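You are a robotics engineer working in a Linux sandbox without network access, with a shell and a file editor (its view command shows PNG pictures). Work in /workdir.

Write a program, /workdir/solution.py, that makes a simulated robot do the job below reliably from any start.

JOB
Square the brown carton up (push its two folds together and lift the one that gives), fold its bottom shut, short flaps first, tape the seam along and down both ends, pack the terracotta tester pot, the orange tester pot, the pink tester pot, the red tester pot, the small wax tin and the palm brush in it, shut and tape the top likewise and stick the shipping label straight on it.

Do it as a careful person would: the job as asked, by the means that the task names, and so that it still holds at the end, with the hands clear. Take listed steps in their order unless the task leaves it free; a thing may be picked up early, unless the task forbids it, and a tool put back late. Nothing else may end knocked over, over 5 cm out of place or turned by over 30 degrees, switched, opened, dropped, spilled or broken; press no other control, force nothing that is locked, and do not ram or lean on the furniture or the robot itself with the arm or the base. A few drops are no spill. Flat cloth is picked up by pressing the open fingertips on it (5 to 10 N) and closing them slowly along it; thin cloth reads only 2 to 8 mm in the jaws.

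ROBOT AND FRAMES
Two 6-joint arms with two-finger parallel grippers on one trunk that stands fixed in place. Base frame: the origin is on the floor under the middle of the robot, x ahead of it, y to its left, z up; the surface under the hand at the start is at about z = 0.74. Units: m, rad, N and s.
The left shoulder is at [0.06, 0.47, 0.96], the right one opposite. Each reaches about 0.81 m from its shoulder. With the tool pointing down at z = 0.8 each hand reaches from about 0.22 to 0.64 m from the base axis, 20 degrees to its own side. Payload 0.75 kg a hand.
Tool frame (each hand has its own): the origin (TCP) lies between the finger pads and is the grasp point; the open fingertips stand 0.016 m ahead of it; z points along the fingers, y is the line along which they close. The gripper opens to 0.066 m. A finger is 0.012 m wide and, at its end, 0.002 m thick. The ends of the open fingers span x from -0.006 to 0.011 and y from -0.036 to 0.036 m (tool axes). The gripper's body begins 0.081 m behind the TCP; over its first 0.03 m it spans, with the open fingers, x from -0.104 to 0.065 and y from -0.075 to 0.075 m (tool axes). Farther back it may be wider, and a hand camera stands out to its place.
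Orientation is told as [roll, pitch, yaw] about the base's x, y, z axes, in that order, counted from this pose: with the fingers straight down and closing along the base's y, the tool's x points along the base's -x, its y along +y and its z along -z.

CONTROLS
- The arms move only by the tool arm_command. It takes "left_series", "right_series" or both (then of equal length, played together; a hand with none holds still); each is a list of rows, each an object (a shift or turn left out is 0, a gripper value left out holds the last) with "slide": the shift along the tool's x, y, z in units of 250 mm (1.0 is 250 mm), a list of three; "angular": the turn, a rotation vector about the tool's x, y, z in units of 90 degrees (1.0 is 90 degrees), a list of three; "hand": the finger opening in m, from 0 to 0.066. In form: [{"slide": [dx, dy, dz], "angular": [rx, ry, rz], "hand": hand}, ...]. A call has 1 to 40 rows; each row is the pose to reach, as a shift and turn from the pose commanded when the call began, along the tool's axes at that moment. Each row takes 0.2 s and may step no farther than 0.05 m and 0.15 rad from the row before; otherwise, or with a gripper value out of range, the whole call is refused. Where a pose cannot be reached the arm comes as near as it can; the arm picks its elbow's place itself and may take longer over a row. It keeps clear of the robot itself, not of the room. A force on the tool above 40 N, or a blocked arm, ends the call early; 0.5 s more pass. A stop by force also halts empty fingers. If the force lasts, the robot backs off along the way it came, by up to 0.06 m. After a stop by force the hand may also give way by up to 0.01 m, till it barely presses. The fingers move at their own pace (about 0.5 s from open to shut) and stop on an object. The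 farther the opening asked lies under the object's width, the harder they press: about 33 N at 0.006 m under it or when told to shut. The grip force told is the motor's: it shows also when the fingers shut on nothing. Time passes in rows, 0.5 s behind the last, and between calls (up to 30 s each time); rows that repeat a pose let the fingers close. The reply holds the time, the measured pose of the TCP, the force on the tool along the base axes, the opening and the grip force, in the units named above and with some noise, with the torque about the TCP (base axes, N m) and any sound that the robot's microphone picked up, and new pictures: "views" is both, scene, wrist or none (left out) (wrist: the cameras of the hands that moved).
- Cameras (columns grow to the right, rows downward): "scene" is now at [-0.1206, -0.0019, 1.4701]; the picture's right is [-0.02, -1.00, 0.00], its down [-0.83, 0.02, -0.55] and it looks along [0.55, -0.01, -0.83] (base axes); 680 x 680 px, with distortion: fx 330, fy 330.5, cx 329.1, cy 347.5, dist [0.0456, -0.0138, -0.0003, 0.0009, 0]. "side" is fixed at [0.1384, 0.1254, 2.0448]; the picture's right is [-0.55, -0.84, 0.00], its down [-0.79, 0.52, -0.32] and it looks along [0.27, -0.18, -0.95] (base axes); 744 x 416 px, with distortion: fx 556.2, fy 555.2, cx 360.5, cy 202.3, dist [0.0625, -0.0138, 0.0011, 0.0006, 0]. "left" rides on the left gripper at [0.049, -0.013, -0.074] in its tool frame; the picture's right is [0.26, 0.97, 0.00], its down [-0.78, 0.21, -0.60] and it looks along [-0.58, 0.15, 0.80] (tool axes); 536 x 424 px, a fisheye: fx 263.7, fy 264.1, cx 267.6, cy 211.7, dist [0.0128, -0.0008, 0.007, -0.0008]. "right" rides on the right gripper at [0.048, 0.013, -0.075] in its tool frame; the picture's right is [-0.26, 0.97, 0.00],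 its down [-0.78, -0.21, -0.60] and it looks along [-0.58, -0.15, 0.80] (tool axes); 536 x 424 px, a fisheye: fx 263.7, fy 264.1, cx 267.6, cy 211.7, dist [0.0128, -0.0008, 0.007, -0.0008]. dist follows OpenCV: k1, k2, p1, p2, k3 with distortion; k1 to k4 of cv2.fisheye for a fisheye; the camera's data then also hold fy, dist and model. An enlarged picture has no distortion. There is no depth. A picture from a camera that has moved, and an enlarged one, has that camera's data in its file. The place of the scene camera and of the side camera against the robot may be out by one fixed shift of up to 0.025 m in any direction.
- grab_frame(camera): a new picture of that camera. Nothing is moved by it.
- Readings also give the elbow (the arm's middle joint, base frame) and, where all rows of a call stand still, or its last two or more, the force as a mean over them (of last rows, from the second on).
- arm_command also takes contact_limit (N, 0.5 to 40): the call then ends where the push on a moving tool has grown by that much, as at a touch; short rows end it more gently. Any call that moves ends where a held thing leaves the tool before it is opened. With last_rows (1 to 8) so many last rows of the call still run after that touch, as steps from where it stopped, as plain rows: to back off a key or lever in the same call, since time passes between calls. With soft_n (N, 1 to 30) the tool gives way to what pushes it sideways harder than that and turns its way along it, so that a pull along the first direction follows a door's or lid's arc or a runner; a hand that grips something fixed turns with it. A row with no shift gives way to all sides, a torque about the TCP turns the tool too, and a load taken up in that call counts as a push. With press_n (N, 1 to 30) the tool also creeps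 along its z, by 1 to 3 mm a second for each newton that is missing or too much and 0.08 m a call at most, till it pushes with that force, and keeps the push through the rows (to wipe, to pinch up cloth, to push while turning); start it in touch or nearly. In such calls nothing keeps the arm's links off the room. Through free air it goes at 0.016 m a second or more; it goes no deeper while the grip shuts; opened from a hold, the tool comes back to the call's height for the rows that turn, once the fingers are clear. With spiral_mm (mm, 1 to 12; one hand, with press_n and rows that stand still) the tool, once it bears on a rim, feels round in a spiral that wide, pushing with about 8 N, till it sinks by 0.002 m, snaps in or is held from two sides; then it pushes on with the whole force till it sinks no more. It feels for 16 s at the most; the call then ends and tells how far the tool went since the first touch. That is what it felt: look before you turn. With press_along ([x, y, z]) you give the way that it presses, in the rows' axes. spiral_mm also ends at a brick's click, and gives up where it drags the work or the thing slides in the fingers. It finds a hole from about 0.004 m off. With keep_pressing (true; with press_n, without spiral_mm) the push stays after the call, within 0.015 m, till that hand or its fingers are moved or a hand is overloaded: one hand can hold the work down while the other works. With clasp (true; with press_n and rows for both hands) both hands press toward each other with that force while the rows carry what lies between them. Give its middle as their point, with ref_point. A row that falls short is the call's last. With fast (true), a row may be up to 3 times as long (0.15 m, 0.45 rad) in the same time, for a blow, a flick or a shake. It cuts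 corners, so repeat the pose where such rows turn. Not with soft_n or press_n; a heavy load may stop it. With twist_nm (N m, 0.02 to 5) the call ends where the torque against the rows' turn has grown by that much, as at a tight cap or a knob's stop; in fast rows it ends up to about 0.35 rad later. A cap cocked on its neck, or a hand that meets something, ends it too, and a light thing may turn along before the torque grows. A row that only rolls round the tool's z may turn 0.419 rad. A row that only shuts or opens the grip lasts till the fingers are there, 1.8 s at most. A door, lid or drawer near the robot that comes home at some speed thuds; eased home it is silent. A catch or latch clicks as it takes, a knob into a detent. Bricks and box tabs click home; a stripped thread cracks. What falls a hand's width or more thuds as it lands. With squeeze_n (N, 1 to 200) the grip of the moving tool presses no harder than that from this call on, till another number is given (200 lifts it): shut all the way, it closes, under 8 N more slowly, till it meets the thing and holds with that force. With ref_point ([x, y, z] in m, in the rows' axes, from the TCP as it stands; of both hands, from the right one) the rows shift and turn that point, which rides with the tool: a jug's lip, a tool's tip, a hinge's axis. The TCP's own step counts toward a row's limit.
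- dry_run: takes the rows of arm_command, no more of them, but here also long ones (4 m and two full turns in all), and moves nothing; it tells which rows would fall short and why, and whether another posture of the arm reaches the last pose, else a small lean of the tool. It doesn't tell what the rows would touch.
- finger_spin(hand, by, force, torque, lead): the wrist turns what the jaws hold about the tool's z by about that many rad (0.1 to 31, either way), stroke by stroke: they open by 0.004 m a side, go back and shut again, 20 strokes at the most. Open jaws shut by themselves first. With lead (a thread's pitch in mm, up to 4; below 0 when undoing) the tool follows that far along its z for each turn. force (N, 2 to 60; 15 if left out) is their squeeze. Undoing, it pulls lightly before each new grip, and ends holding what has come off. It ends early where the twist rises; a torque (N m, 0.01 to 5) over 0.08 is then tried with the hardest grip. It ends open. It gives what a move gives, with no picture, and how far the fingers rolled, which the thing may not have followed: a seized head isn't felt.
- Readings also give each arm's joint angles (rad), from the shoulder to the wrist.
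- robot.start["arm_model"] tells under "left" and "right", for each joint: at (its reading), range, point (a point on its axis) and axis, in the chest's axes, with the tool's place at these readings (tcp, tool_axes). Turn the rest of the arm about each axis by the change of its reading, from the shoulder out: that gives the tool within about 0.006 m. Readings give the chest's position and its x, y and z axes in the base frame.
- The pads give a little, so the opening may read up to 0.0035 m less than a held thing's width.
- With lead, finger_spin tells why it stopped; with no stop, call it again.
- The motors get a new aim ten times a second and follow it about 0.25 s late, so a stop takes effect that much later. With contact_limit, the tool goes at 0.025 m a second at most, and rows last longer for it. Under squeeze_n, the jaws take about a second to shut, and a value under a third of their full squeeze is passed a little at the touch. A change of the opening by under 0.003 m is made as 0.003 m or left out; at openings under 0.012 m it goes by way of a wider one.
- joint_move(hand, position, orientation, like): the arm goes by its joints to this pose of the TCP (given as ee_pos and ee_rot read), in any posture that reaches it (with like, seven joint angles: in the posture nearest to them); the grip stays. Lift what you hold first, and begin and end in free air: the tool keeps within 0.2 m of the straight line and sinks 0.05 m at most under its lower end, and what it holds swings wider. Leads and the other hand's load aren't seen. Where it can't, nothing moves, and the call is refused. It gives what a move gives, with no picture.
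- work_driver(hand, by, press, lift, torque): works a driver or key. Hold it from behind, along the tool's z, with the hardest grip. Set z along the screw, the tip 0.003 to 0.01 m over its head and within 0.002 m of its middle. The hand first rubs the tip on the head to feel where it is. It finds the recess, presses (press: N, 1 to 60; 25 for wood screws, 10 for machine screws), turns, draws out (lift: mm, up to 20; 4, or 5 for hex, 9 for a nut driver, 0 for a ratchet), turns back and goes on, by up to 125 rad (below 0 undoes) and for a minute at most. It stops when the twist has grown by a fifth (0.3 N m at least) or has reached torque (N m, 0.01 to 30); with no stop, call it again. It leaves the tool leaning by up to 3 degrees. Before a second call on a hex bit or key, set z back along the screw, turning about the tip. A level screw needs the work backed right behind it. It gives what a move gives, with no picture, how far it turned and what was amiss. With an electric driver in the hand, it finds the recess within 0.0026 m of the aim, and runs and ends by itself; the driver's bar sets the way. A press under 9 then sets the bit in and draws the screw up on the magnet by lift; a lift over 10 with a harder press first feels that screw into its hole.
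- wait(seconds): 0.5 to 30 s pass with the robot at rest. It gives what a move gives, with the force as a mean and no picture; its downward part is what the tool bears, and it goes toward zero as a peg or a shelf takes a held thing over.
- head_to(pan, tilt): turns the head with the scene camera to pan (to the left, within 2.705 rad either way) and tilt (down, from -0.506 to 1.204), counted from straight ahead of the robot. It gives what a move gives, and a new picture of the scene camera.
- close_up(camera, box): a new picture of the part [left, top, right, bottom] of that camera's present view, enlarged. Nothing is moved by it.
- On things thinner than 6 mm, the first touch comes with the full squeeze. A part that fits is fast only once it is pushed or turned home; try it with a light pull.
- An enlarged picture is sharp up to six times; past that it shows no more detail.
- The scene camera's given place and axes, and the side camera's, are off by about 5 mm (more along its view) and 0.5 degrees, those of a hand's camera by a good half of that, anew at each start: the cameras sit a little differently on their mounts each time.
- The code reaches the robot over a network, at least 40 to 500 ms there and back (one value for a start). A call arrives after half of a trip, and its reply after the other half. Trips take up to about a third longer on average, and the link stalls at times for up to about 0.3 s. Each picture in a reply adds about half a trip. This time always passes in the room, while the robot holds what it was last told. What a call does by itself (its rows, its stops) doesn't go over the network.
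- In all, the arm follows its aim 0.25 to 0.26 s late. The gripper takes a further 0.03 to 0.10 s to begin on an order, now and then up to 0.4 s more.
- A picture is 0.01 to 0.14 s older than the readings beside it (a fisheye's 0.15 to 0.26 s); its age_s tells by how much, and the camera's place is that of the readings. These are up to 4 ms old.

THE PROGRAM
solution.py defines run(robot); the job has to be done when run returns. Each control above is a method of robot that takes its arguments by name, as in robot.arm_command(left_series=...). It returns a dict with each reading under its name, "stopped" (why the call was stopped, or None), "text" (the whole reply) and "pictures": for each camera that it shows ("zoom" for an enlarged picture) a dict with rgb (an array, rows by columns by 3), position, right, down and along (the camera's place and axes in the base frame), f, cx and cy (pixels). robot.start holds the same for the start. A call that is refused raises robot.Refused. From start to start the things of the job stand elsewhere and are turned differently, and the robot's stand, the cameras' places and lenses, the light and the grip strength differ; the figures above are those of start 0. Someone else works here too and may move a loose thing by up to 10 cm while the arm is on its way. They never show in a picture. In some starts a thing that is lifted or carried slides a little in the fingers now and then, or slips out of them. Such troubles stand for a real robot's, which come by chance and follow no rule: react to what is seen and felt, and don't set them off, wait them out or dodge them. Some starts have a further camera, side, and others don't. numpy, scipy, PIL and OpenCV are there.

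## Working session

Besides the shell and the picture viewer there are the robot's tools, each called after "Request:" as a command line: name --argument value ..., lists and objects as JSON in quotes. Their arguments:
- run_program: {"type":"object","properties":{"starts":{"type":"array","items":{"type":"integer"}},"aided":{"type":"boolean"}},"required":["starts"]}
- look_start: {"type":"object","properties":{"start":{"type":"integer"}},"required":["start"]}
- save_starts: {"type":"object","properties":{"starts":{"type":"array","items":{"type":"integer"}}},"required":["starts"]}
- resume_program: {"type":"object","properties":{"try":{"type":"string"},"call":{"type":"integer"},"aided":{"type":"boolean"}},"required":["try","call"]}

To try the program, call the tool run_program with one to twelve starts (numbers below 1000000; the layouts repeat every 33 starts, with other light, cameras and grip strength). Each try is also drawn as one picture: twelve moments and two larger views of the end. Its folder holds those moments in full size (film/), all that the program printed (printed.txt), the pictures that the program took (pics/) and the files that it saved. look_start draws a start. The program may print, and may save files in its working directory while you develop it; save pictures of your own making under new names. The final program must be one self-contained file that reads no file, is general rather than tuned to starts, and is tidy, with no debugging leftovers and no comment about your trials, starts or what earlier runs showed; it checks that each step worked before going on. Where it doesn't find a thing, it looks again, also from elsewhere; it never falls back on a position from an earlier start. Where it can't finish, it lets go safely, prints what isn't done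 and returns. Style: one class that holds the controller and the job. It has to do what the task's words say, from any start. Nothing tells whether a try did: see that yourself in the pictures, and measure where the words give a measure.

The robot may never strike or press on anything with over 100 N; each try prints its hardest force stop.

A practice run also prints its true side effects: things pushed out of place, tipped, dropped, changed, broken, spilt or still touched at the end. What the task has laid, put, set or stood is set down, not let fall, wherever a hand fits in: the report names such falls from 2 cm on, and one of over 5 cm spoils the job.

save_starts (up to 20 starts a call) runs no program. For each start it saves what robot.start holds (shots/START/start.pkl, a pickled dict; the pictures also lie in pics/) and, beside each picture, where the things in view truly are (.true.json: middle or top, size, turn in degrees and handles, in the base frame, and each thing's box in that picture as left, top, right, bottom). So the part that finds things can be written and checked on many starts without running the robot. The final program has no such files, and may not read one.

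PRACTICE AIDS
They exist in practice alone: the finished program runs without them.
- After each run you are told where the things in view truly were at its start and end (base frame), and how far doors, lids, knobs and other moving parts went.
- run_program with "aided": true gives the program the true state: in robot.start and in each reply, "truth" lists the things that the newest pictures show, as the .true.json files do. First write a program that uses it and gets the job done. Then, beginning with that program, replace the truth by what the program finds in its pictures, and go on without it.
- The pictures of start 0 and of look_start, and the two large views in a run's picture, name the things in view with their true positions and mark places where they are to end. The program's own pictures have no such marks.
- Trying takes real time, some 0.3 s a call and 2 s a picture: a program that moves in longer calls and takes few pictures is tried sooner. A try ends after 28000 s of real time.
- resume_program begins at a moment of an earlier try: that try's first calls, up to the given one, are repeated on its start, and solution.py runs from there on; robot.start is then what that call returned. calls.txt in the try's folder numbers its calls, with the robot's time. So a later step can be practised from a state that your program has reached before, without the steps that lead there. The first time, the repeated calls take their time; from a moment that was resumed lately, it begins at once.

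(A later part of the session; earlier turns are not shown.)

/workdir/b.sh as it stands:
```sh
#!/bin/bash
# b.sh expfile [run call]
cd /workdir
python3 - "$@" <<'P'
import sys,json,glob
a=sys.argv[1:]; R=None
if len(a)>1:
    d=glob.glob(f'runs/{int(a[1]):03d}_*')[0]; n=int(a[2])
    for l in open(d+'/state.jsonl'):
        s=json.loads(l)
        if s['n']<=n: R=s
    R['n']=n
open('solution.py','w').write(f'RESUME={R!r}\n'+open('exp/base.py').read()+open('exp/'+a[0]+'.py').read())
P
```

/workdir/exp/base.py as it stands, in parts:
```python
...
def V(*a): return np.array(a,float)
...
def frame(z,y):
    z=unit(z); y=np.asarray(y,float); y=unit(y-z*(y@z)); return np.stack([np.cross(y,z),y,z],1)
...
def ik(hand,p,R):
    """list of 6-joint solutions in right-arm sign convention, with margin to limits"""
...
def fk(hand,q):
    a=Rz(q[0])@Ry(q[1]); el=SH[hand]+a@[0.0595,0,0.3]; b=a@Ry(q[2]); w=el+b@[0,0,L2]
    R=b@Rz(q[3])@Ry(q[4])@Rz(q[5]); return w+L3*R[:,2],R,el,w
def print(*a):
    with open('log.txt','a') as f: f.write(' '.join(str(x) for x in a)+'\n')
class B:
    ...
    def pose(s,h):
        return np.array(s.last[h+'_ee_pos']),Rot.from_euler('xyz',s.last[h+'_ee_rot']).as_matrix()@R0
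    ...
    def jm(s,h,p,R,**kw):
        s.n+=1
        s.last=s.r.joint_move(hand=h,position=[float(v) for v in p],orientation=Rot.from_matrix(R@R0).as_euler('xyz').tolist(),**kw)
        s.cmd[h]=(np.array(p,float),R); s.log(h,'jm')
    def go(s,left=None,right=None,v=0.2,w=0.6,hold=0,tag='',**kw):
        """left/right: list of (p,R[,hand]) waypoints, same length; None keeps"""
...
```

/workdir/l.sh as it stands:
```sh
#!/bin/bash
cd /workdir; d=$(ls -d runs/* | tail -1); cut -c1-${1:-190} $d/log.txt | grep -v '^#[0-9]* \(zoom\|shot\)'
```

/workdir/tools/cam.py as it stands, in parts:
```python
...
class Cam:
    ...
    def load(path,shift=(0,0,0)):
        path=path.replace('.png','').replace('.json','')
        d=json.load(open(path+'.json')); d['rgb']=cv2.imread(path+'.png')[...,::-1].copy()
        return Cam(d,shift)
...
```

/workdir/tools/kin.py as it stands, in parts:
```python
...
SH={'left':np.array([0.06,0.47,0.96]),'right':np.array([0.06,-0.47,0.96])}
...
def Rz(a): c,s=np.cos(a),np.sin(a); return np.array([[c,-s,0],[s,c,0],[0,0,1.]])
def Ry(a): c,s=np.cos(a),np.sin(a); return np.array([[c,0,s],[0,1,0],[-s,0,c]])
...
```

Request:
run_program --starts '[11]' --aided true

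```text
start 11: the program ran to its end; ended at 31 s after 22 calls; force stops 1, the hardest at 40 N; side effects: none; picture: runs/010_start11/film.png
truly, at the start (base frame, m): brown carton middle [0.43, -0.155, 0.742], turned -90.0 degrees; terracotta tester pot middle [0.287, 0.023, 0.766], turned -173.0 degrees; brown carton inside top [0.385, -0.155, 0.823], turned -90.0 degrees; orange tester pot middle [0.375, 0.084, 0.766], turned -106.0 degrees; pink tester pot middle [0.312, 0.179, 0.766], turned -93.0 degrees; red tester pot middle [0.478, 0.029, 0.766], turned -67.0 degrees; small wax tin middle [0.36, 0.007, 0.754], turned -111.0 degrees; palm brush middle [0.536, 0.181, 0.771], turned 161.0 degrees; shipping label middle [0.59, 0.075, 0.815], turned -90.0 degrees; brown carton left wall middle [0.43, -0.125, 0.748], turned to 2.0 degrees (shut 90.0, open 0.0); brown carton left bottom flap middle [0.343, -0.125, 0.748], turned to 0.0 degrees (shut 90.0, open 0.0); brown carton front bottom flap middle [0.339, -0.155, 0.742], turned to 0.0 degrees (shut 90.0, open 0.0); brown carton back wall middle [0.43, -0.315, 0.751], turned to 178.0 degrees (shut 90.0, open 0.0); brown carton back bottom flap middle [0.339, -0.315, 0.751], turned to 0.0 degrees (shut 90.0, open 0.0); brown carton left top flap middle [0.517, -0.125, 0.748], turned to 0.0 degrees (shut 90.0, open 0.0); brown carton front top flap middle [0.521, -0.155, 0.742], turned to 0.0 degrees (shut 90.0, open 0.0)
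truly, at the end (base frame, m): brown carton middle [0.431, -0.104, 0.742], turned -92.0 degrees; terracotta tester pot middle [0.287, 0.023, 0.766], turned -173.0 degrees; brown carton inside top [0.386, -0.102, 0.823], turned -92.0 degrees; orange tester pot middle [0.375, 0.084, 0.766], turned -106.0 degrees; pink tester pot middle [0.312, 0.179, 0.766], turned -93.0 degrees; red tester pot middle [0.478, 0.029, 0.766], turned -67.0 degrees; small wax tin middle [0.362, 0.036, 0.754], turned -115.0 degrees; palm brush middle [0.536, 0.181, 0.771], turned 161.0 degrees; shipping label middle [0.59, 0.075, 0.815], turned -90.0 degrees; brown carton right wall middle [0.424, -0.294, 0.745], turned to 2.0 degrees (shut 90.0, open 0.0); brown carton back wall middle [0.425, -0.263, 0.751], turned to 178.0 degrees (shut 90.0, open 0.0); brown carton right bottom flap middle [0.337, -0.29, 0.744], turned to -0.1 degrees (shut 90.0, open 0.0); brown carton back bottom flap middle [0.334, -0.26, 0.751], turned to 0.4 degrees (shut 90.0, open 0.0); brown carton back top flap middle [0.517, -0.266, 0.751], turned to 0.4 degrees (shut 90.0, open 0.0); red tape gun middle [0.464, -0.566, 0.769], turned 10.0 degrees; brown carton left bottom flap middle [0.344, -0.07, 0.748], turned to 0.3 degrees (shut 90.0, open 0.0)
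truly, parts that move: brown carton left wall turns from 90 (shut) to 0 (open) degrees: 2 at the start, 2 to 2 on the way, 2 at the end; brown carton left bottom flap turns from 90 (shut) to 0 (open) degrees: 0 at the start, 0 to 0.3 on the way, 0.3 at the end; brown carton front bottom flap turns from 90 (shut) to 0 (open) degrees: 0 at the start, 0 to 0 on the way, -0 at the end; brown carton back wall turns from 90 (shut) to 0 (open) degrees: 178 at the start, 178 to 178 on the way, 178 at the end; brown carton back bottom flap turns from 90 (shut) to 0 (open) degrees: 0 at the start, 0 to 0.4 on the way, 0.4 at the end; brown carton left top flap turns from 90 (shut) to 0 (open) degrees: 0 at the start, 0 to 0 on the way, 0 at the end; brown carton front top flap turns from 90 (shut) to 0 (open) degrees: 0 at the start, 0 to 0 on the way, -0 at the end; brown carton back top flap turns from 90 (shut) to 0 (open) degrees: 0 at the start, 0 to 0.4 on the way, 0.4 at the end
```

```bash
cd /workdir; ./l.sh | sed 's/| inside.*//'; tools/m.py last -c 4 -s 420 -k zoom
```

```text
#2 t=3.5 jm l p=[ 0.4132 -0.0068  0.8579] dp=[ -7.   3. -12.] dR=[ 1.5  0.6 -0.9] F=[-7.7, 8.3, 0.8] M=[0.17, -0.01, -0.15] o=0.0659 g=0.1 
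#3 t=5.5 jm r p=[ 0.4178 -0.4392  0.8608] dp=[-2.  1. -9.] dR=[-0.   1.5  0.3] F=[7.7, -1.7, -2.4] M=[-0.03, 0.1, -0.04] o=0.0659 g=0.1 
#4 t=6.9  l p=[ 0.4214 -0.0153  0.7786] dp=[ -4.  10. -11.] dR=[1.7 1.3 0.4] F=[-7.8, 10.1, 2.7] M=[0.13, 0.07, 0.07] o=0.0 g=19.0 
#5 t=8.2  r p=[ 0.4195 -0.4272  0.7931] dp=[-1. -2. -1.] dR=[ 0.   0.4 -0.4] F=[2.2, -0.4, 1.9] M=[0.0, 0.1, 0.03] o=0.04 g=0.1 
#6 t=9.8  l p=[ 0.4232 -0.0176  0.7576] dp=[-2.  7.  5.] dR=[1.3 1.2 0.1] F=[-16.0, 22.4, 21.4] M=[0.18, 0.09, 0.08] o=0.0 g=18.9 
#6 t=9.8  r p=[ 0.418  -0.4272  0.7634] dp=[-2. -2. -0.] dR=[-0.2  0.5 -0.2] F=[-2.6, -2.2, 10.8] M=[-0.21, 0.12, -0.03] o=0.0396 g=0.1 
      brown carton [0.43, -0.155, 0.742] y-90.0 t0 
      back B 0 | back wall 178 | left B 0 | left T 0 | left wall 2 | right B -0
#8 t=11.7  l p=[ 0.4265 -0.0243  0.758 ] dp=[ 2. 14.  5.] dR=[1.1 1.2 0.2] F=[3.1, -4.8, -1.1] M=[0.04, 0.16, 0.06] o=0.0 g=0.0 STOP stopped in row 3 (left hand): the force on the tool passe
    ['stopped in row 3 (left hand): the force on the tool passed its limit at 40 N (the readings are from after the stop); the commanded pose is now the measured one']
#8 t=11.7  r p=[ 0.4176 -0.4269  0.7641] dp=[ -2. -26.  -2.] dR=[-0.1  0.6 -1.2] F=[-3.6, 1.2, 1.3] M=[-0.07, -0.03, -0.1] o=0.04 g=0.0 STOP stopped in row 3 (left hand): the force on the to
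    ['stopped in row 3 (left hand): the force on the tool passed its limit at 40 N (the readings are from after the stop); the commanded pose is now the measured one']
      brown carton [0.43, -0.155, 0.742] y-90.0 t0 
      back B 0 | back wall 178 | left B 0 | left T 0 | left wall 2 | right B -0
#10 t=14.1  r p=[ 0.4198 -0.4085  0.7952] dp=[-0. -9. -7.] dR=[-1.  -0.2  0.1] F=[3.1, -6.6, -5.8] M=[-0.27, -0.14, 0.16] o=0.0411 g=2.4 
      brown carton [0.432, -0.148, 0.75] y-90.0 t4 
      back B 0 | back T 0 | back wall 178 | left B 0 | left T 0 | left wall 2 | right B -0
#12 t=17.4  r p=[ 0.4157 -0.3747  0.8567] dp=[-4. -6. -9.] dR=[-0.4  0.9  0.1] F=[-0.4, -1.9, -4.5] M=[-0.13, -0.1, 0.08] o=0.0403 g=0.8 
      brown carton [0.43, -0.143, 0.774] y-91.0 t17 
      back B 0 | back T 0 | back wall 178 | left B 0 | left T 0 | left wall 2 | right B -0
#14 t=20.7  r p=[ 0.4155 -0.306   0.9053] dp=[-5. -4. -9.] dR=[-0.8  1.2  0.5] F=[-0.6, -0.7, -4.9] M=[-0.01, -0.02, 0.2] o=0.04 g=0.0 
      brown carton [0.429, -0.135, 0.796] y-92.0 t30 
      back B 0 | back T 0 | back wall 178 | left B 0 | left T 0 | left wall 2 | right B -0
#16 t=23.6  l p=[0.3519 0.149  0.9481] dp=[ 2. -1. -2.] dR=[-0.3 -0.   0. ] F=[5.4, -5.5, -0.4] M=[-0.04, -0.01, 0.17] o=0.0 g=0.2 
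      brown carton [0.43, -0.135, 0.796] y-92.0 t30 
      back B 0 | back T 0 | back wall 178 | front B -0 | front T -0 | left wall 2 | right B -0
#18 t=26.4  r p=[ 0.416  -0.2521  0.9159] dp=[-4. -5. -8.] dR=[-1.1  0.7  0.5] F=[-3.6, -1.6, -2.2] M=[-0.03, -0.04, 0.15] o=0.04 g=0.0 
      brown carton [0.432, -0.087, 0.799] y-92.0 t31 
      back B 0 | back T 0 | back wall 178 | front B -0 | front T -0 | left wall 2 | right B -0
#20 t=29.5  r p=[ 0.4208 -0.3257  0.9039] dp=[1. 2. 2.] dR=[-0.5 -0.5  0.4] F=[0.2, 0.6, 2.0] M=[0.04, -0.03, -0.18] o=0.04 g=0.2 
#21 t=30.9  r p=[ 0.417  -0.3751  0.9739] dp=[-3.  2. -8.] dR=[-0.1  1.   0.7] F=[-0.3, 1.5, -4.7] M=[0.02, -0.13, 0.0] o=0.04 g=0.1 
      brown carton [0.431, -0.104, 0.742] y-92.0 t0 
      back B 0 | back T 0 | back wall 178 | left B 0 | left wall 2 | right B -0
runs/010_start11 8
```

View /workdir/tmp/m.png

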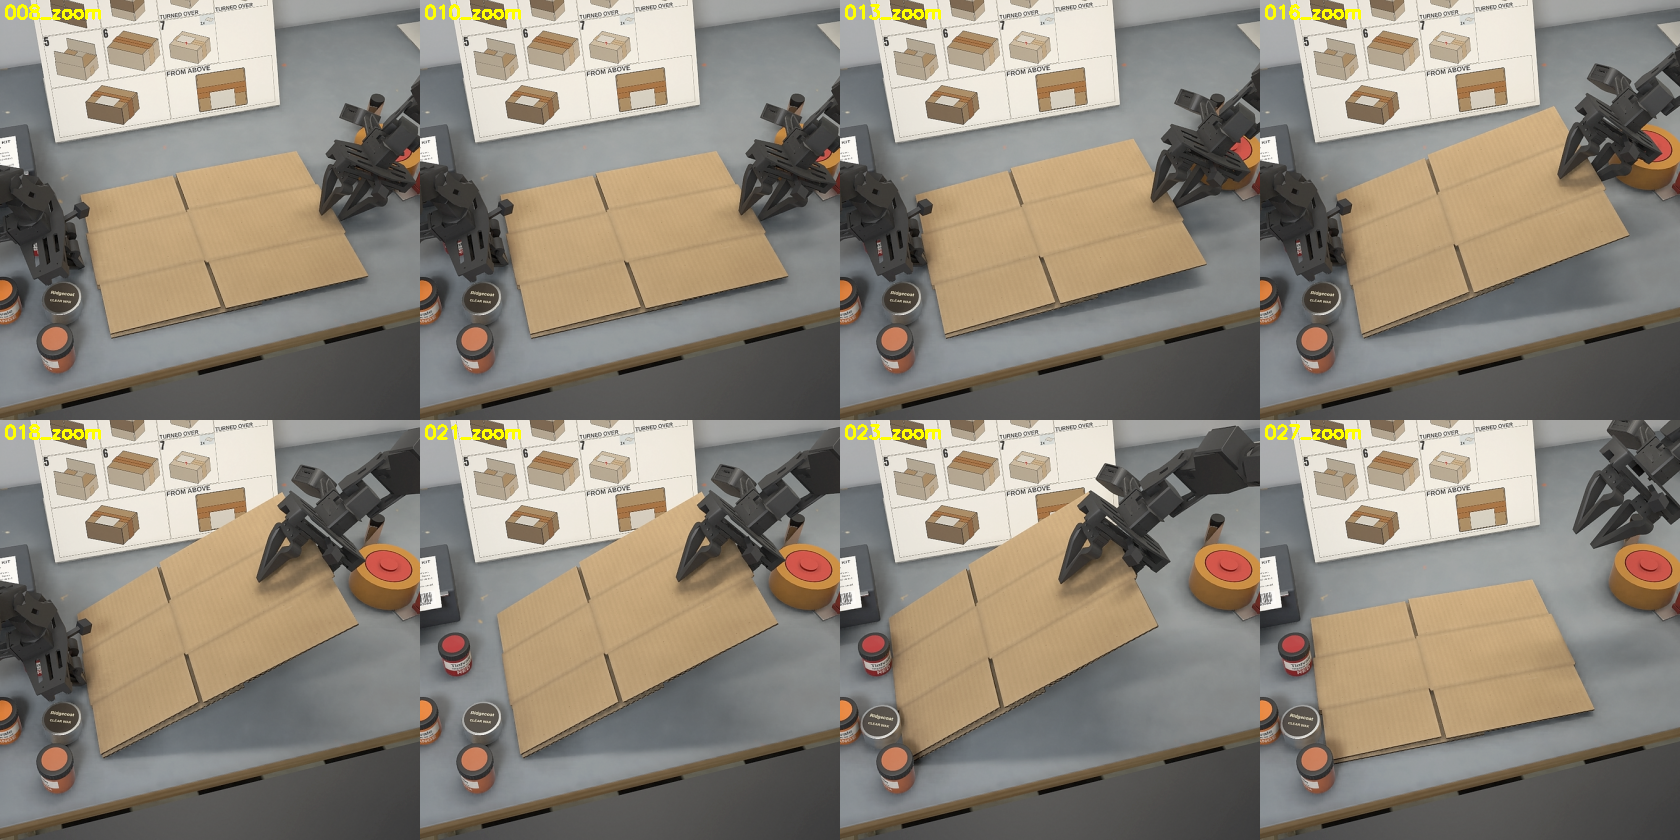

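```bash
cd /workdir
cat > exp/e8.py <<'E'
def run(robot):
    b=B(robot); rng=np.random.default_rng(1)
    import time; t0=time.time()
    def q_of(h,p,R,near=None):
        sol,d=ik(h,p,R)
        return max(sol,key=lambda s:s[0][4])[0]
    D=[]
    base={'left':[V(0.3,0.3,0.95),V(0.4,0.15,0.95),V(0.3,0.45,1.1),V(0.45,0.1,0.92)],'right':[V(0.3,-0.35,0.95),V(0.42,-0.2,0.93),V(0.3,-0.5,1.1),V(0.45,-0.3,0.9)]}
    for k in range(4):
        Rs={'left':frame([0.3*(k%2),-0.4*(k%2),-1],Y),'right':frame([0.3*(k%2),0.4*(k%2),-1],Y)}
        for h in base: b.jm(h,base[h][k],Rs[h])
        q0={h:q_of(h,*b.cmd[h]) for h in base}
        for i in range(14):
            W={}
            for h in base:
                q=q0[h]+rng.uniform(-1,1,6)*[0.06,0.05,0.06,0.1,0.1,0.1]
                p,R,_,_=fk(h,q); W[h]=[(p,R)]
            b.go(**W,v=0.1,w=0.4)
            for h in base: D.append([h,q_of(h,*b.cmd[h]).tolist(),q_of(h,*b.pose(h)).tolist(),b.last[h+'_force'],b.last[h+'_moment']])
    json.dump(D,open('D.json','w'))
    print('real',time.time()-t0,b.last['time_s'])
E
./b.sh e8
```

```text
(no output)
```

Request:
run_program --starts '[15,3]' --aided true

```text
start 15: the program ran to its end; ended at 94 s after 64 calls; force stops 0; side effects: none; picture: runs/011_start15/film.png
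truly, at the start (base frame, m): brown carton middle [0.41, -0.064, 0.742], turned -84.0 degrees; terracotta tester pot middle [0.459, 0.24, 0.766], turned -100.0 degrees; brown carton inside top [0.366, -0.068, 0.823], turned -84.0 degrees; orange tester pot middle [0.356, 0.135, 0.766], turned 143.0 degrees; pink tester pot middle [0.456, 0.143, 0.766], turned -168.0 degrees; red tester pot middle [0.375, 0.229, 0.766], turned -15.0 degrees; small wax tin middle [0.554, 0.262, 0.754], turned -87.0 degrees; palm brush middle [0.521, 0.109, 0.771], turned -6.0 degrees; shipping label middle [0.658, 0.173, 0.815], turned -71.0 degrees; brown carton left bottom flap middle [0.32, -0.043, 0.748], turned to 0.0 degrees (shut 90.0, open 0.0); brown carton front bottom flap middle [0.32, -0.073, 0.742], turned to 0.0 degrees (shut 90.0, open 0.0); brown carton left wall middle [0.407, -0.034, 0.748], turned to 2.0 degrees (shut 90.0, open 0.0); brown carton back bottom flap middle [0.336, -0.232, 0.751], turned to 0.0 degrees (shut 90.0, open 0.0); brown carton back wall middle [0.427, -0.223, 0.751], turned to 178.0 degrees (shut 90.0, open 0.0); brown carton left top flap middle [0.494, -0.025, 0.748], turned to 0.0 degrees (shut 90.0, open 0.0); brown carton front top flap middle [0.501, -0.054, 0.742], turned to 0.0 degrees (shut 90.0, open 0.0)
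truly, at the end (base frame, m): brown carton middle [0.41, -0.064, 0.742], turned -84.0 degrees; terracotta tester pot middle [0.459, 0.24, 0.766], turned -100.0 degrees; brown carton inside top [0.366, -0.068, 0.823], turned -84.0 degrees; orange tester pot middle [0.356, 0.135, 0.766], turned 143.0 degrees; pink tester pot middle [0.456, 0.143, 0.766], turned -168.0 degrees; red tester pot middle [0.375, 0.229, 0.766], turned -15.0 degrees; small wax tin middle [0.554, 0.262, 0.754], turned -87.0 degrees; palm brush middle [0.521, 0.109, 0.771], turned -6.0 degrees; shipping label middle [0.658, 0.173, 0.815], turned -71.0 degrees; brown carton back wall middle [0.427, -0.223, 0.751], turned to 178.0 degrees (shut 90.0, open 0.0); brown carton back top flap middle [0.518, -0.213, 0.751], turned to 0.0 degrees (shut 90.0, open 0.0); brown carton back bottom flap middle [0.336, -0.232, 0.751], turned to 0.0 degrees (shut 90.0, open 0.0); brown carton left wall middle [0.407, -0.034, 0.748], turned to 2.0 degrees (shut 90.0, open 0.0); brown carton left top flap middle [0.494, -0.025, 0.748], turned to 0.0 degrees (shut 90.0, open 0.0); brown carton left bottom flap middle [0.32, -0.043, 0.748], turned to 0.0 degrees (shut 90.0, open 0.0); brown carton front top flap middle [0.501, -0.054, 0.742], turned to 0.0 degrees (shut 90.0, open 0.0)
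truly, parts that move: brown carton left bottom flap turns from 90 (shut) to 0 (open) degrees: 0 at the start, 0 to 0 on the way, 0 at the end; brown carton front bottom flap turns from 90 (shut) to 0 (open) degrees: 0 at the start, 0 to 0 on the way, 0 at the end; brown carton left wall turns from 90 (shut) to 0 (open) degrees: 2 at the start, 2 to 2 on the way, 2 at the end; brown carton back bottom flap turns from 90 (shut) to 0 (open) degrees: 0 at the start, 0 to 0 on the way, 0 at the end; brown carton back wall turns from 90 (shut) to 0 (open) degrees: 178 at the start, 178 to 178 on the way, 178 at the end; brown carton left top flap turns from 90 (shut) to 0 (open) degrees: 0 at the start, 0 to 0 on the way, 0 at the end; brown carton front top flap turns from 90 (shut) to 0 (open) degrees: 0 at the start, 0 to 0 on the way, 0 at the end; brown carton back top flap turns from 90 (shut) to 0 (open) degrees: 0 at the start, 0 to 0 on the way, 0 at the end

start 3: the program ran to its end; ended at 98 s after 64 calls; force stops 0; side effects: none; picture: runs/011_start3/film.png
truly, at the start (base frame, m): brown carton middle [0.402, -0.207, 0.742], turned -60.0 degrees; terracotta tester pot middle [0.314, 0.043, 0.766], turned -68.0 degrees; brown carton inside top [0.364, -0.229, 0.823], turned -60.0 degrees; orange tester pot middle [0.292, 0.152, 0.766], turned -49.0 degrees; pink tester pot middle [0.423, 0.022, 0.766], turned -81.0 degrees; red tester pot middle [0.39, 0.132, 0.766], turned -46.0 degrees; small wax tin middle [0.497, 0.121, 0.754], turned 28.0 degrees; palm brush middle [0.534, -0.029, 0.771], turned -21.0 degrees; shipping label middle [0.621, 0.074, 0.815], turned -90.0 degrees; brown carton left bottom flap middle [0.311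, -0.224, 0.748], turned to 0.0 degrees (shut 90.0, open 0.0); brown carton left wall middle [0.387, -0.181, 0.748], turned to 2.0 degrees (shut 90.0, open 0.0); brown carton front bottom flap middle [0.323, -0.252, 0.742], turned to 0.0 degrees (shut 90.0, open 0.0); brown carton left top flap middle [0.463, -0.137, 0.748], turned to 0.0 degrees (shut 90.0, open 0.0); brown carton back bottom flap middle [0.403, -0.391, 0.751], turned to 0.0 degrees (shut 90.0, open 0.0); brown carton front top flap middle [0.481, -0.161, 0.742], turned to 0.0 degrees (shut 90.0, open 0.0); brown carton back wall middle [0.482, -0.345, 0.751], turned to 178.0 degrees (shut 90.0, open 0.0)
truly, at the end (base frame, m): brown carton middle [0.402, -0.207, 0.742], turned -60.0 degrees; terracotta tester pot middle [0.314, 0.043, 0.766], turned -68.0 degrees; brown carton inside top [0.364, -0.229, 0.823], turned -60.0 degrees; orange tester pot middle [0.292, 0.152, 0.766], turned -49.0 degrees; pink tester pot middle [0.423, 0.022, 0.766], turned -81.0 degrees; red tester pot middle [0.39, 0.132, 0.766], turned -46.0 degrees; small wax tin middle [0.497, 0.121, 0.754], turned 28.0 degrees; palm brush middle [0.534, -0.029, 0.771], turned -21.0 degrees; shipping label middle [0.621, 0.074, 0.815], turned -90.0 degrees; brown carton back wall middle [0.482, -0.345, 0.751], turned to 178.0 degrees (shut 90.0, open 0.0); brown carton back bottom flap middle [0.403, -0.391, 0.751], turned to 0.0 degrees (shut 90.0, open 0.0); brown carton back top flap middle [0.561, -0.299, 0.751], turned to 0.0 degrees (shut 90.0, open 0.0); brown carton front bottom flap middle [0.323, -0.252, 0.742], turned to 0.0 degrees (shut 90.0, open 0.0); brown carton left wall middle [0.387, -0.181, 0.748], turned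 to 2.0 degrees (shut 90.0, open 0.0); brown carton left bottom flap middle [0.311, -0.224, 0.748], turned to 0.0 degrees (shut 90.0, open 0.0); brown carton front top flap middle [0.481, -0.161, 0.742], turned to 0.0 degrees (shut 90.0, open 0.0)
truly, parts that move: brown carton left bottom flap turns from 90 (shut) to 0 (open) degrees: 0 at the start, 0 to 0 on the way, 0 at the end; brown carton left wall turns from 90 (shut) to 0 (open) degrees: 2 at the start, 2 to 2 on the way, 2 at the end; brown carton front bottom flap turns from 90 (shut) to 0 (open) degrees: 0 at the start, 0 to 0 on the way, 0 at the end; brown carton left top flap turns from 90 (shut) to 0 (open) degrees: 0 at the start, 0 to 0 on the way, 0 at the end; brown carton back bottom flap turns from 90 (shut) to 0 (open) degrees: 0 at the start, 0 to 0 on the way, 0 at the end; brown carton front top flap turns from 90 (shut) to 0 (open) degrees: 0 at the start, 0 to 0 on the way, 0 at the end; brown carton back wall turns from 90 (shut) to 0 (open) degrees: 178 at the start, 178 to 178 on the way, 178 at the end; brown carton back top flap turns from 90 (shut) to 0 (open) degrees: 0 at the start, 0 to 0 on the way, 0 at the end
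```

```bash
cd /workdir; tail -qn1 runs/01[12]*/log.txt; python3 -c "import matplotlib" ; cat > tmp/t.py <<'E'
import json,glob,numpy as np
np.set_printoptions(precision=1,suppress=True,linewidth=200)
for f in sorted(glob.glob('runs/01[12]*/D.json')):
    D=json.load(open(f))
    for h in('left','right'):
        c=np.array([d[1] for d in D if d[0]==h]); m=np.array([d[2] for d in D if d[0]==h])
        e=(m-c)*1000; dm=np.diff(m,axis=0,prepend=m[:1])
        print(f,h)
        for j in range(6):
            s=''
            for k in range(4):
                i=np.arange(k*14+1,k*14+14)
                up=e[i,j][dm[i,j]>0.015]; dn=e[i,j][dm[i,j]<-0.015]
                s+=f'  up {up.mean():6.1f}±{up.std():3.1f} dn {dn.mean():6.1f}±{dn.std():3.1f} |'
            print(j,s)
E
python3 tmp/t.py 2>/dev/null
```

```text
real 61.35344672203064 93.5
real 64.04556179046631 97.9
runs/011_start15/D.json left
0   up   -4.3±0.8 dn    7.3±2.5 |  up   -4.7±1.1 dn    5.5±1.5 |  up   -8.3±2.1 dn    5.7±4.2 |  up   -4.5±1.3 dn    4.0±1.8 |
1   up    2.5±2.3 dn   19.1±1.9 |  up    5.5±1.1 dn   25.1±2.4 |  up    2.7±1.8 dn   14.4±2.4 |  up    7.0±1.4 dn   32.1±2.9 |
2   up    3.0±2.8 dn   18.2±1.4 |  up    4.8±0.1 dn   20.2±2.9 |  up    2.1±2.2 dn   18.2±3.6 |  up    2.1±5.7 dn   20.2±0.0 |
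3   up   -4.6±3.6 dn    4.0±2.7 |  up   -2.0±2.0 dn   -0.3±2.2 |  up   -2.7±2.4 dn    3.0±1.8 |  up   -1.7±4.0 dn    1.9±2.5 |
4   up   -2.5±2.5 dn    3.2±1.2 |  up   -4.9±2.6 dn    3.4±4.6 |  up   -4.9±2.5 dn    1.7±2.2 |  up    0.7±3.6 dn    1.7±1.1 |
5   up   -2.9±2.7 dn    9.4±2.3 |  up   -4.4±4.0 dn    7.6±3.3 |  up   -7.7±2.6 dn    5.7±3.2 |  up   -4.2±1.9 dn    6.3±2.7 |
runs/011_start15/D.json right
0   up   -2.7±2.9 dn    4.7±1.6 |  up   -3.8±2.1 dn    3.5±2.0 |  up   -3.2±2.5 dn    9.8±2.8 |  up   -5.0±1.9 dn    3.4±1.2 |
1   up    2.4±2.4 dn   14.7±1.0 |  up    5.1±0.6 dn   26.1±1.4 |  up    1.7±1.8 dn   15.5±0.1 |  up    6.8±3.1 dn   26.5±4.2 |
2   up   -0.8±2.1 dn   16.1±2.5 |  up    0.6±1.6 dn   17.1±1.9 |  up   -2.1±2.3 dn   17.5±3.0 |  up   -0.9±3.9 dn   16.9±2.9 |
3   up   -2.5±2.4 dn    2.2±1.6 |  up   -1.8±3.9 dn   -2.4±6.0 |  up   -4.5±1.9 dn    4.3±2.0 |  up   -4.6±4.6 dn    2.2±4.3 |
4   up   -1.0±3.1 dn    4.1±3.1 |  up    0.8±2.2 dn    5.2±2.7 |  up   -0.2±2.7 dn    4.8±2.6 |  up   -3.2±1.6 dn    6.6±3.3 |
5   up   -4.6±2.8 dn    7.7±3.6 |  up   -1.4±6.9 dn    4.3±3.8 |  up   -3.9±2.5 dn    6.8±2.5 |  up   -4.4±6.1 dn    3.7±2.0 |
runs/011_start3/D.json left
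0   up   -4.7±2.4 dn    7.6±2.8 |  up   -7.1±1.6 dn    2.8±1.2 |  up   -5.3±2.5 dn    6.1±3.0 |  up   -4.5±2.2 dn    5.0±1.9 |
1   up    1.5±1.8 dn   18.3±2.8 |  up    7.0±1.5 dn   27.3±1.5 |  up    0.6±0.7 dn   13.6±0.7 |  up    7.4±0.4 dn   31.4±0.7 |
2   up    0.8±1.1 dn   17.3±2.5 |  up    3.2±2.0 dn   20.6±0.7 |  up   -2.4±2.1 dn   18.8±2.4 |  up    3.9±2.9 dn   20.3±1.7 |
3   up   -4.4±1.8 dn    3.7±2.9 |  up    1.2±4.7 dn    6.9±5.0 |  up   -2.3±2.6 dn    2.9±1.8 |  up   -2.9±0.3 dn    3.6±3.3 |
4   up   -4.3±1.9 dn    3.7±3.6 |  up   -0.8±1.5 dn    5.1±3.6 |  up   -2.8±2.0 dn    5.1±2.6 |  up   -3.7±3.1 dn    6.6±2.8 |
5   up   -3.4±3.1 dn    7.3±4.3 |  up  -10.2±6.6 dn   -0.2±3.4 |  up   -3.1±3.4 dn    5.3±3.0 |  up   -4.4±3.1 dn    6.8±5.2 |
runs/011_start3/D.json right
0   up   -4.5±2.7 dn    4.4±2.4 |  up   -3.8±2.6 dn    3.2±1.8 |  up   -6.9±3.0 dn    4.6±3.9 |  up   -3.2±3.4 dn    5.4±1.1 |
1   up    2.0±3.3 dn   16.6±4.0 |  up    4.8±2.0 dn   24.7±1.8 |  up    1.5±1.5 dn   16.0±3.0 |  up    2.8±1.1 dn   26.1±2.0 |
2   up   -0.4±1.6 dn   15.4±4.3 |  up    4.9±0.9 dn   15.0±4.3 |  up   -2.0±2.6 dn   18.2±1.2 |  up    1.3±2.0 dn   15.7±2.3 |
3   up   -3.2±3.2 dn    3.3±2.8 |  up   -4.7±7.2 dn    0.3±4.9 |  up   -2.0±2.2 dn    4.1±2.0 |  up   -9.4±6.0 dn   -0.5±1.5 |
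4   up   -2.3±2.9 dn    3.1±2.0 |  up    0.5±4.2 dn    6.4±4.3 |  up   -4.3±2.2 dn    5.1±2.3 |  up   -1.3±3.0 dn    4.7±2.8 |
5   up   -5.2±2.3 dn    4.4±2.0 |  up   -0.1±2.8 dn    2.1±4.7 |  up   -7.3±3.9 dn    3.5±3.0 |  up    3.6±5.6 dn    7.9±7.6 |Traceback (most recent call last):
  File "<string>", line 1, in <module>
    import matplotlib
ModuleNotFoundError: No module named 'matplotlib'
```

```bash
cd /workdir; cat > tmp/t.py <<'E'
import json,glob,numpy as np,sys
sys.path.insert(0,'tools')
from kin import *
np.set_printoptions(precision=3,suppress=True,linewidth=200)
def jac(h,q):
    a=Rz(q[0])@Ry(q[1]); el=SH[h]+a@[0.0595,0,0.3]; b=a@Ry(q[2]); w=el+b@[0,0,L2]
    c=b@Rz(q[3]); R=c@Ry(q[4])@Rz(q[5]); p=w+L3*R[:,2]
    A=np.array([[0,0,1],a[:,1],a[:,1],b[:,2],c[:,1],R[:,2]]); P=np.array([SH[h],SH[h],el,w,w,w])
    return np.vstack([np.cross(A,p-P).T,A.T]),A,P,el,w,p
rows=[]
for f in sorted(glob.glob('runs/011*/D.json')):
    D=json.load(open(f))
    for h in('left','right'):
        d=[x for x in D if x[0]==h]
        for i,x in enumerate(d):
            if i%14==0: continue
            c,m=np.array(x[1]),np.array(x[2]); dm=m-np.array(d[i-1][2])
            J,A,P,el,w,p=jac(h,m)
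            tau=J.T@np.r_[x[3],x[4]]
            g=lambda j,pt: np.cross(pt-P[j],[0,0,-1])@A[j]
            G=np.array([[g(j,el) if j==1 else 0,g(j,w),g(j,p)] for j in range(6)])
            rows.append((m-c,dm,tau,G,f,h))
E_=np.array([r[0] for r in rows]);DM=np.array([r[1] for r in rows]);T=np.array([r[2] for r in rows]);G=np.array([r[3] for r in rows])
for j in range(6):
    A=np.c_[E_[:,j],G[:,j],np.ones(len(T))]
    x,*_=np.linalg.lstsq(A,T[:,j],rcond=None); print(j,'tau~kp,G..',x,'res',np.std(A@x-T[:,j]),'sd',T[:,j].std())
for j in range(6):
    for s in(1,-1):
        k=s*DM[:,j]>0.015
        g={1:G[k,j,0]*0.5+G[k,j,1]*0.5+G[k,j,2],2:G[k,j,1]*0.5+G[k,j,2]}.get(j,G[k,j,2])
        A=np.c_[g,np.ones(k.sum())]
        x,*_=np.linalg.lstsq(A,E_[k,j]*1000,rcond=None); print(j,s,x,'res',np.std(A@x-E_[k,j]*1000),'g',g.min(),g.max())
E
python3 tmp/t.py
```

```text
0 tau~kp,G.. [37.409  0.     0.     0.    -0.016] res 0.2739304113242931 sd 0.3450289308897476
1 tau~kp,G.. [ 65.521 -11.462  -1.149   6.897  -2.106] res 0.722829500565203 sd 0.9641634226089896
2 tau~kp,G.. [183.376  -0.     -1.571  -4.208   0.106] res 0.8120180330947042 sd 1.6666908699963472
3 tau~kp,G.. [ 7.622 -0.     0.    -0.015 -0.012] res 0.17776581373415792 sd 0.18171823362021602
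4 tau~kp,G.. [14.959  0.     0.     0.976 -0.042] res 0.8500072403333336 sd 0.8543479927834958
5 tau~kp,G.. [ 7.557  0.     0.    -0.    -0.007] res 0.06437908321961662 sd 0.08067499606192483
0 1 [ 0.    -4.719] res 2.6675652824043983 g 0.0 0.0
0 -1 [0.    5.215] res 2.9047968084836557 g 0.0 0.0
1 1 [11.237 -2.448] res 2.148436836927912 g 0.3293210985876928 0.8565986680848838
1 -1 [32.717  3.875] res 2.5848917849159 g 0.29608430537768976 0.8492075269823092
2 1 [ 48.674 -20.338] res 3.233264454839748 g 0.39269190087345285 0.5026986798313913
2 -1 [17.885  9.434] res 3.2301547720506596 g 0.40127361339120343 0.5145529874564622
3 1 [100.736  -2.293] res 3.9542956059413807 g -0.052457886305123734 0.01763824204260879
3 -1 [72.666  2.279] res 3.673831209534922 g -0.040751854808637265 0.02655284510713475
4 1 [16.307 -2.614] res 3.2625079181457224 g -0.02550829108504265 0.0918548481145903
4 -1 [12.963  3.988] res 3.2740412816085436 g -0.020265569280796356 0.10275915284373614
5 1 [ 0.    -4.075] res 4.984309773858077 g -1.2968088065129731e-17 1.490521482619913e-17
5 -1 [0.    5.442] res 4.5599420841217055 g -1.0514636168315426e-17 1.458044797462752e-17
```

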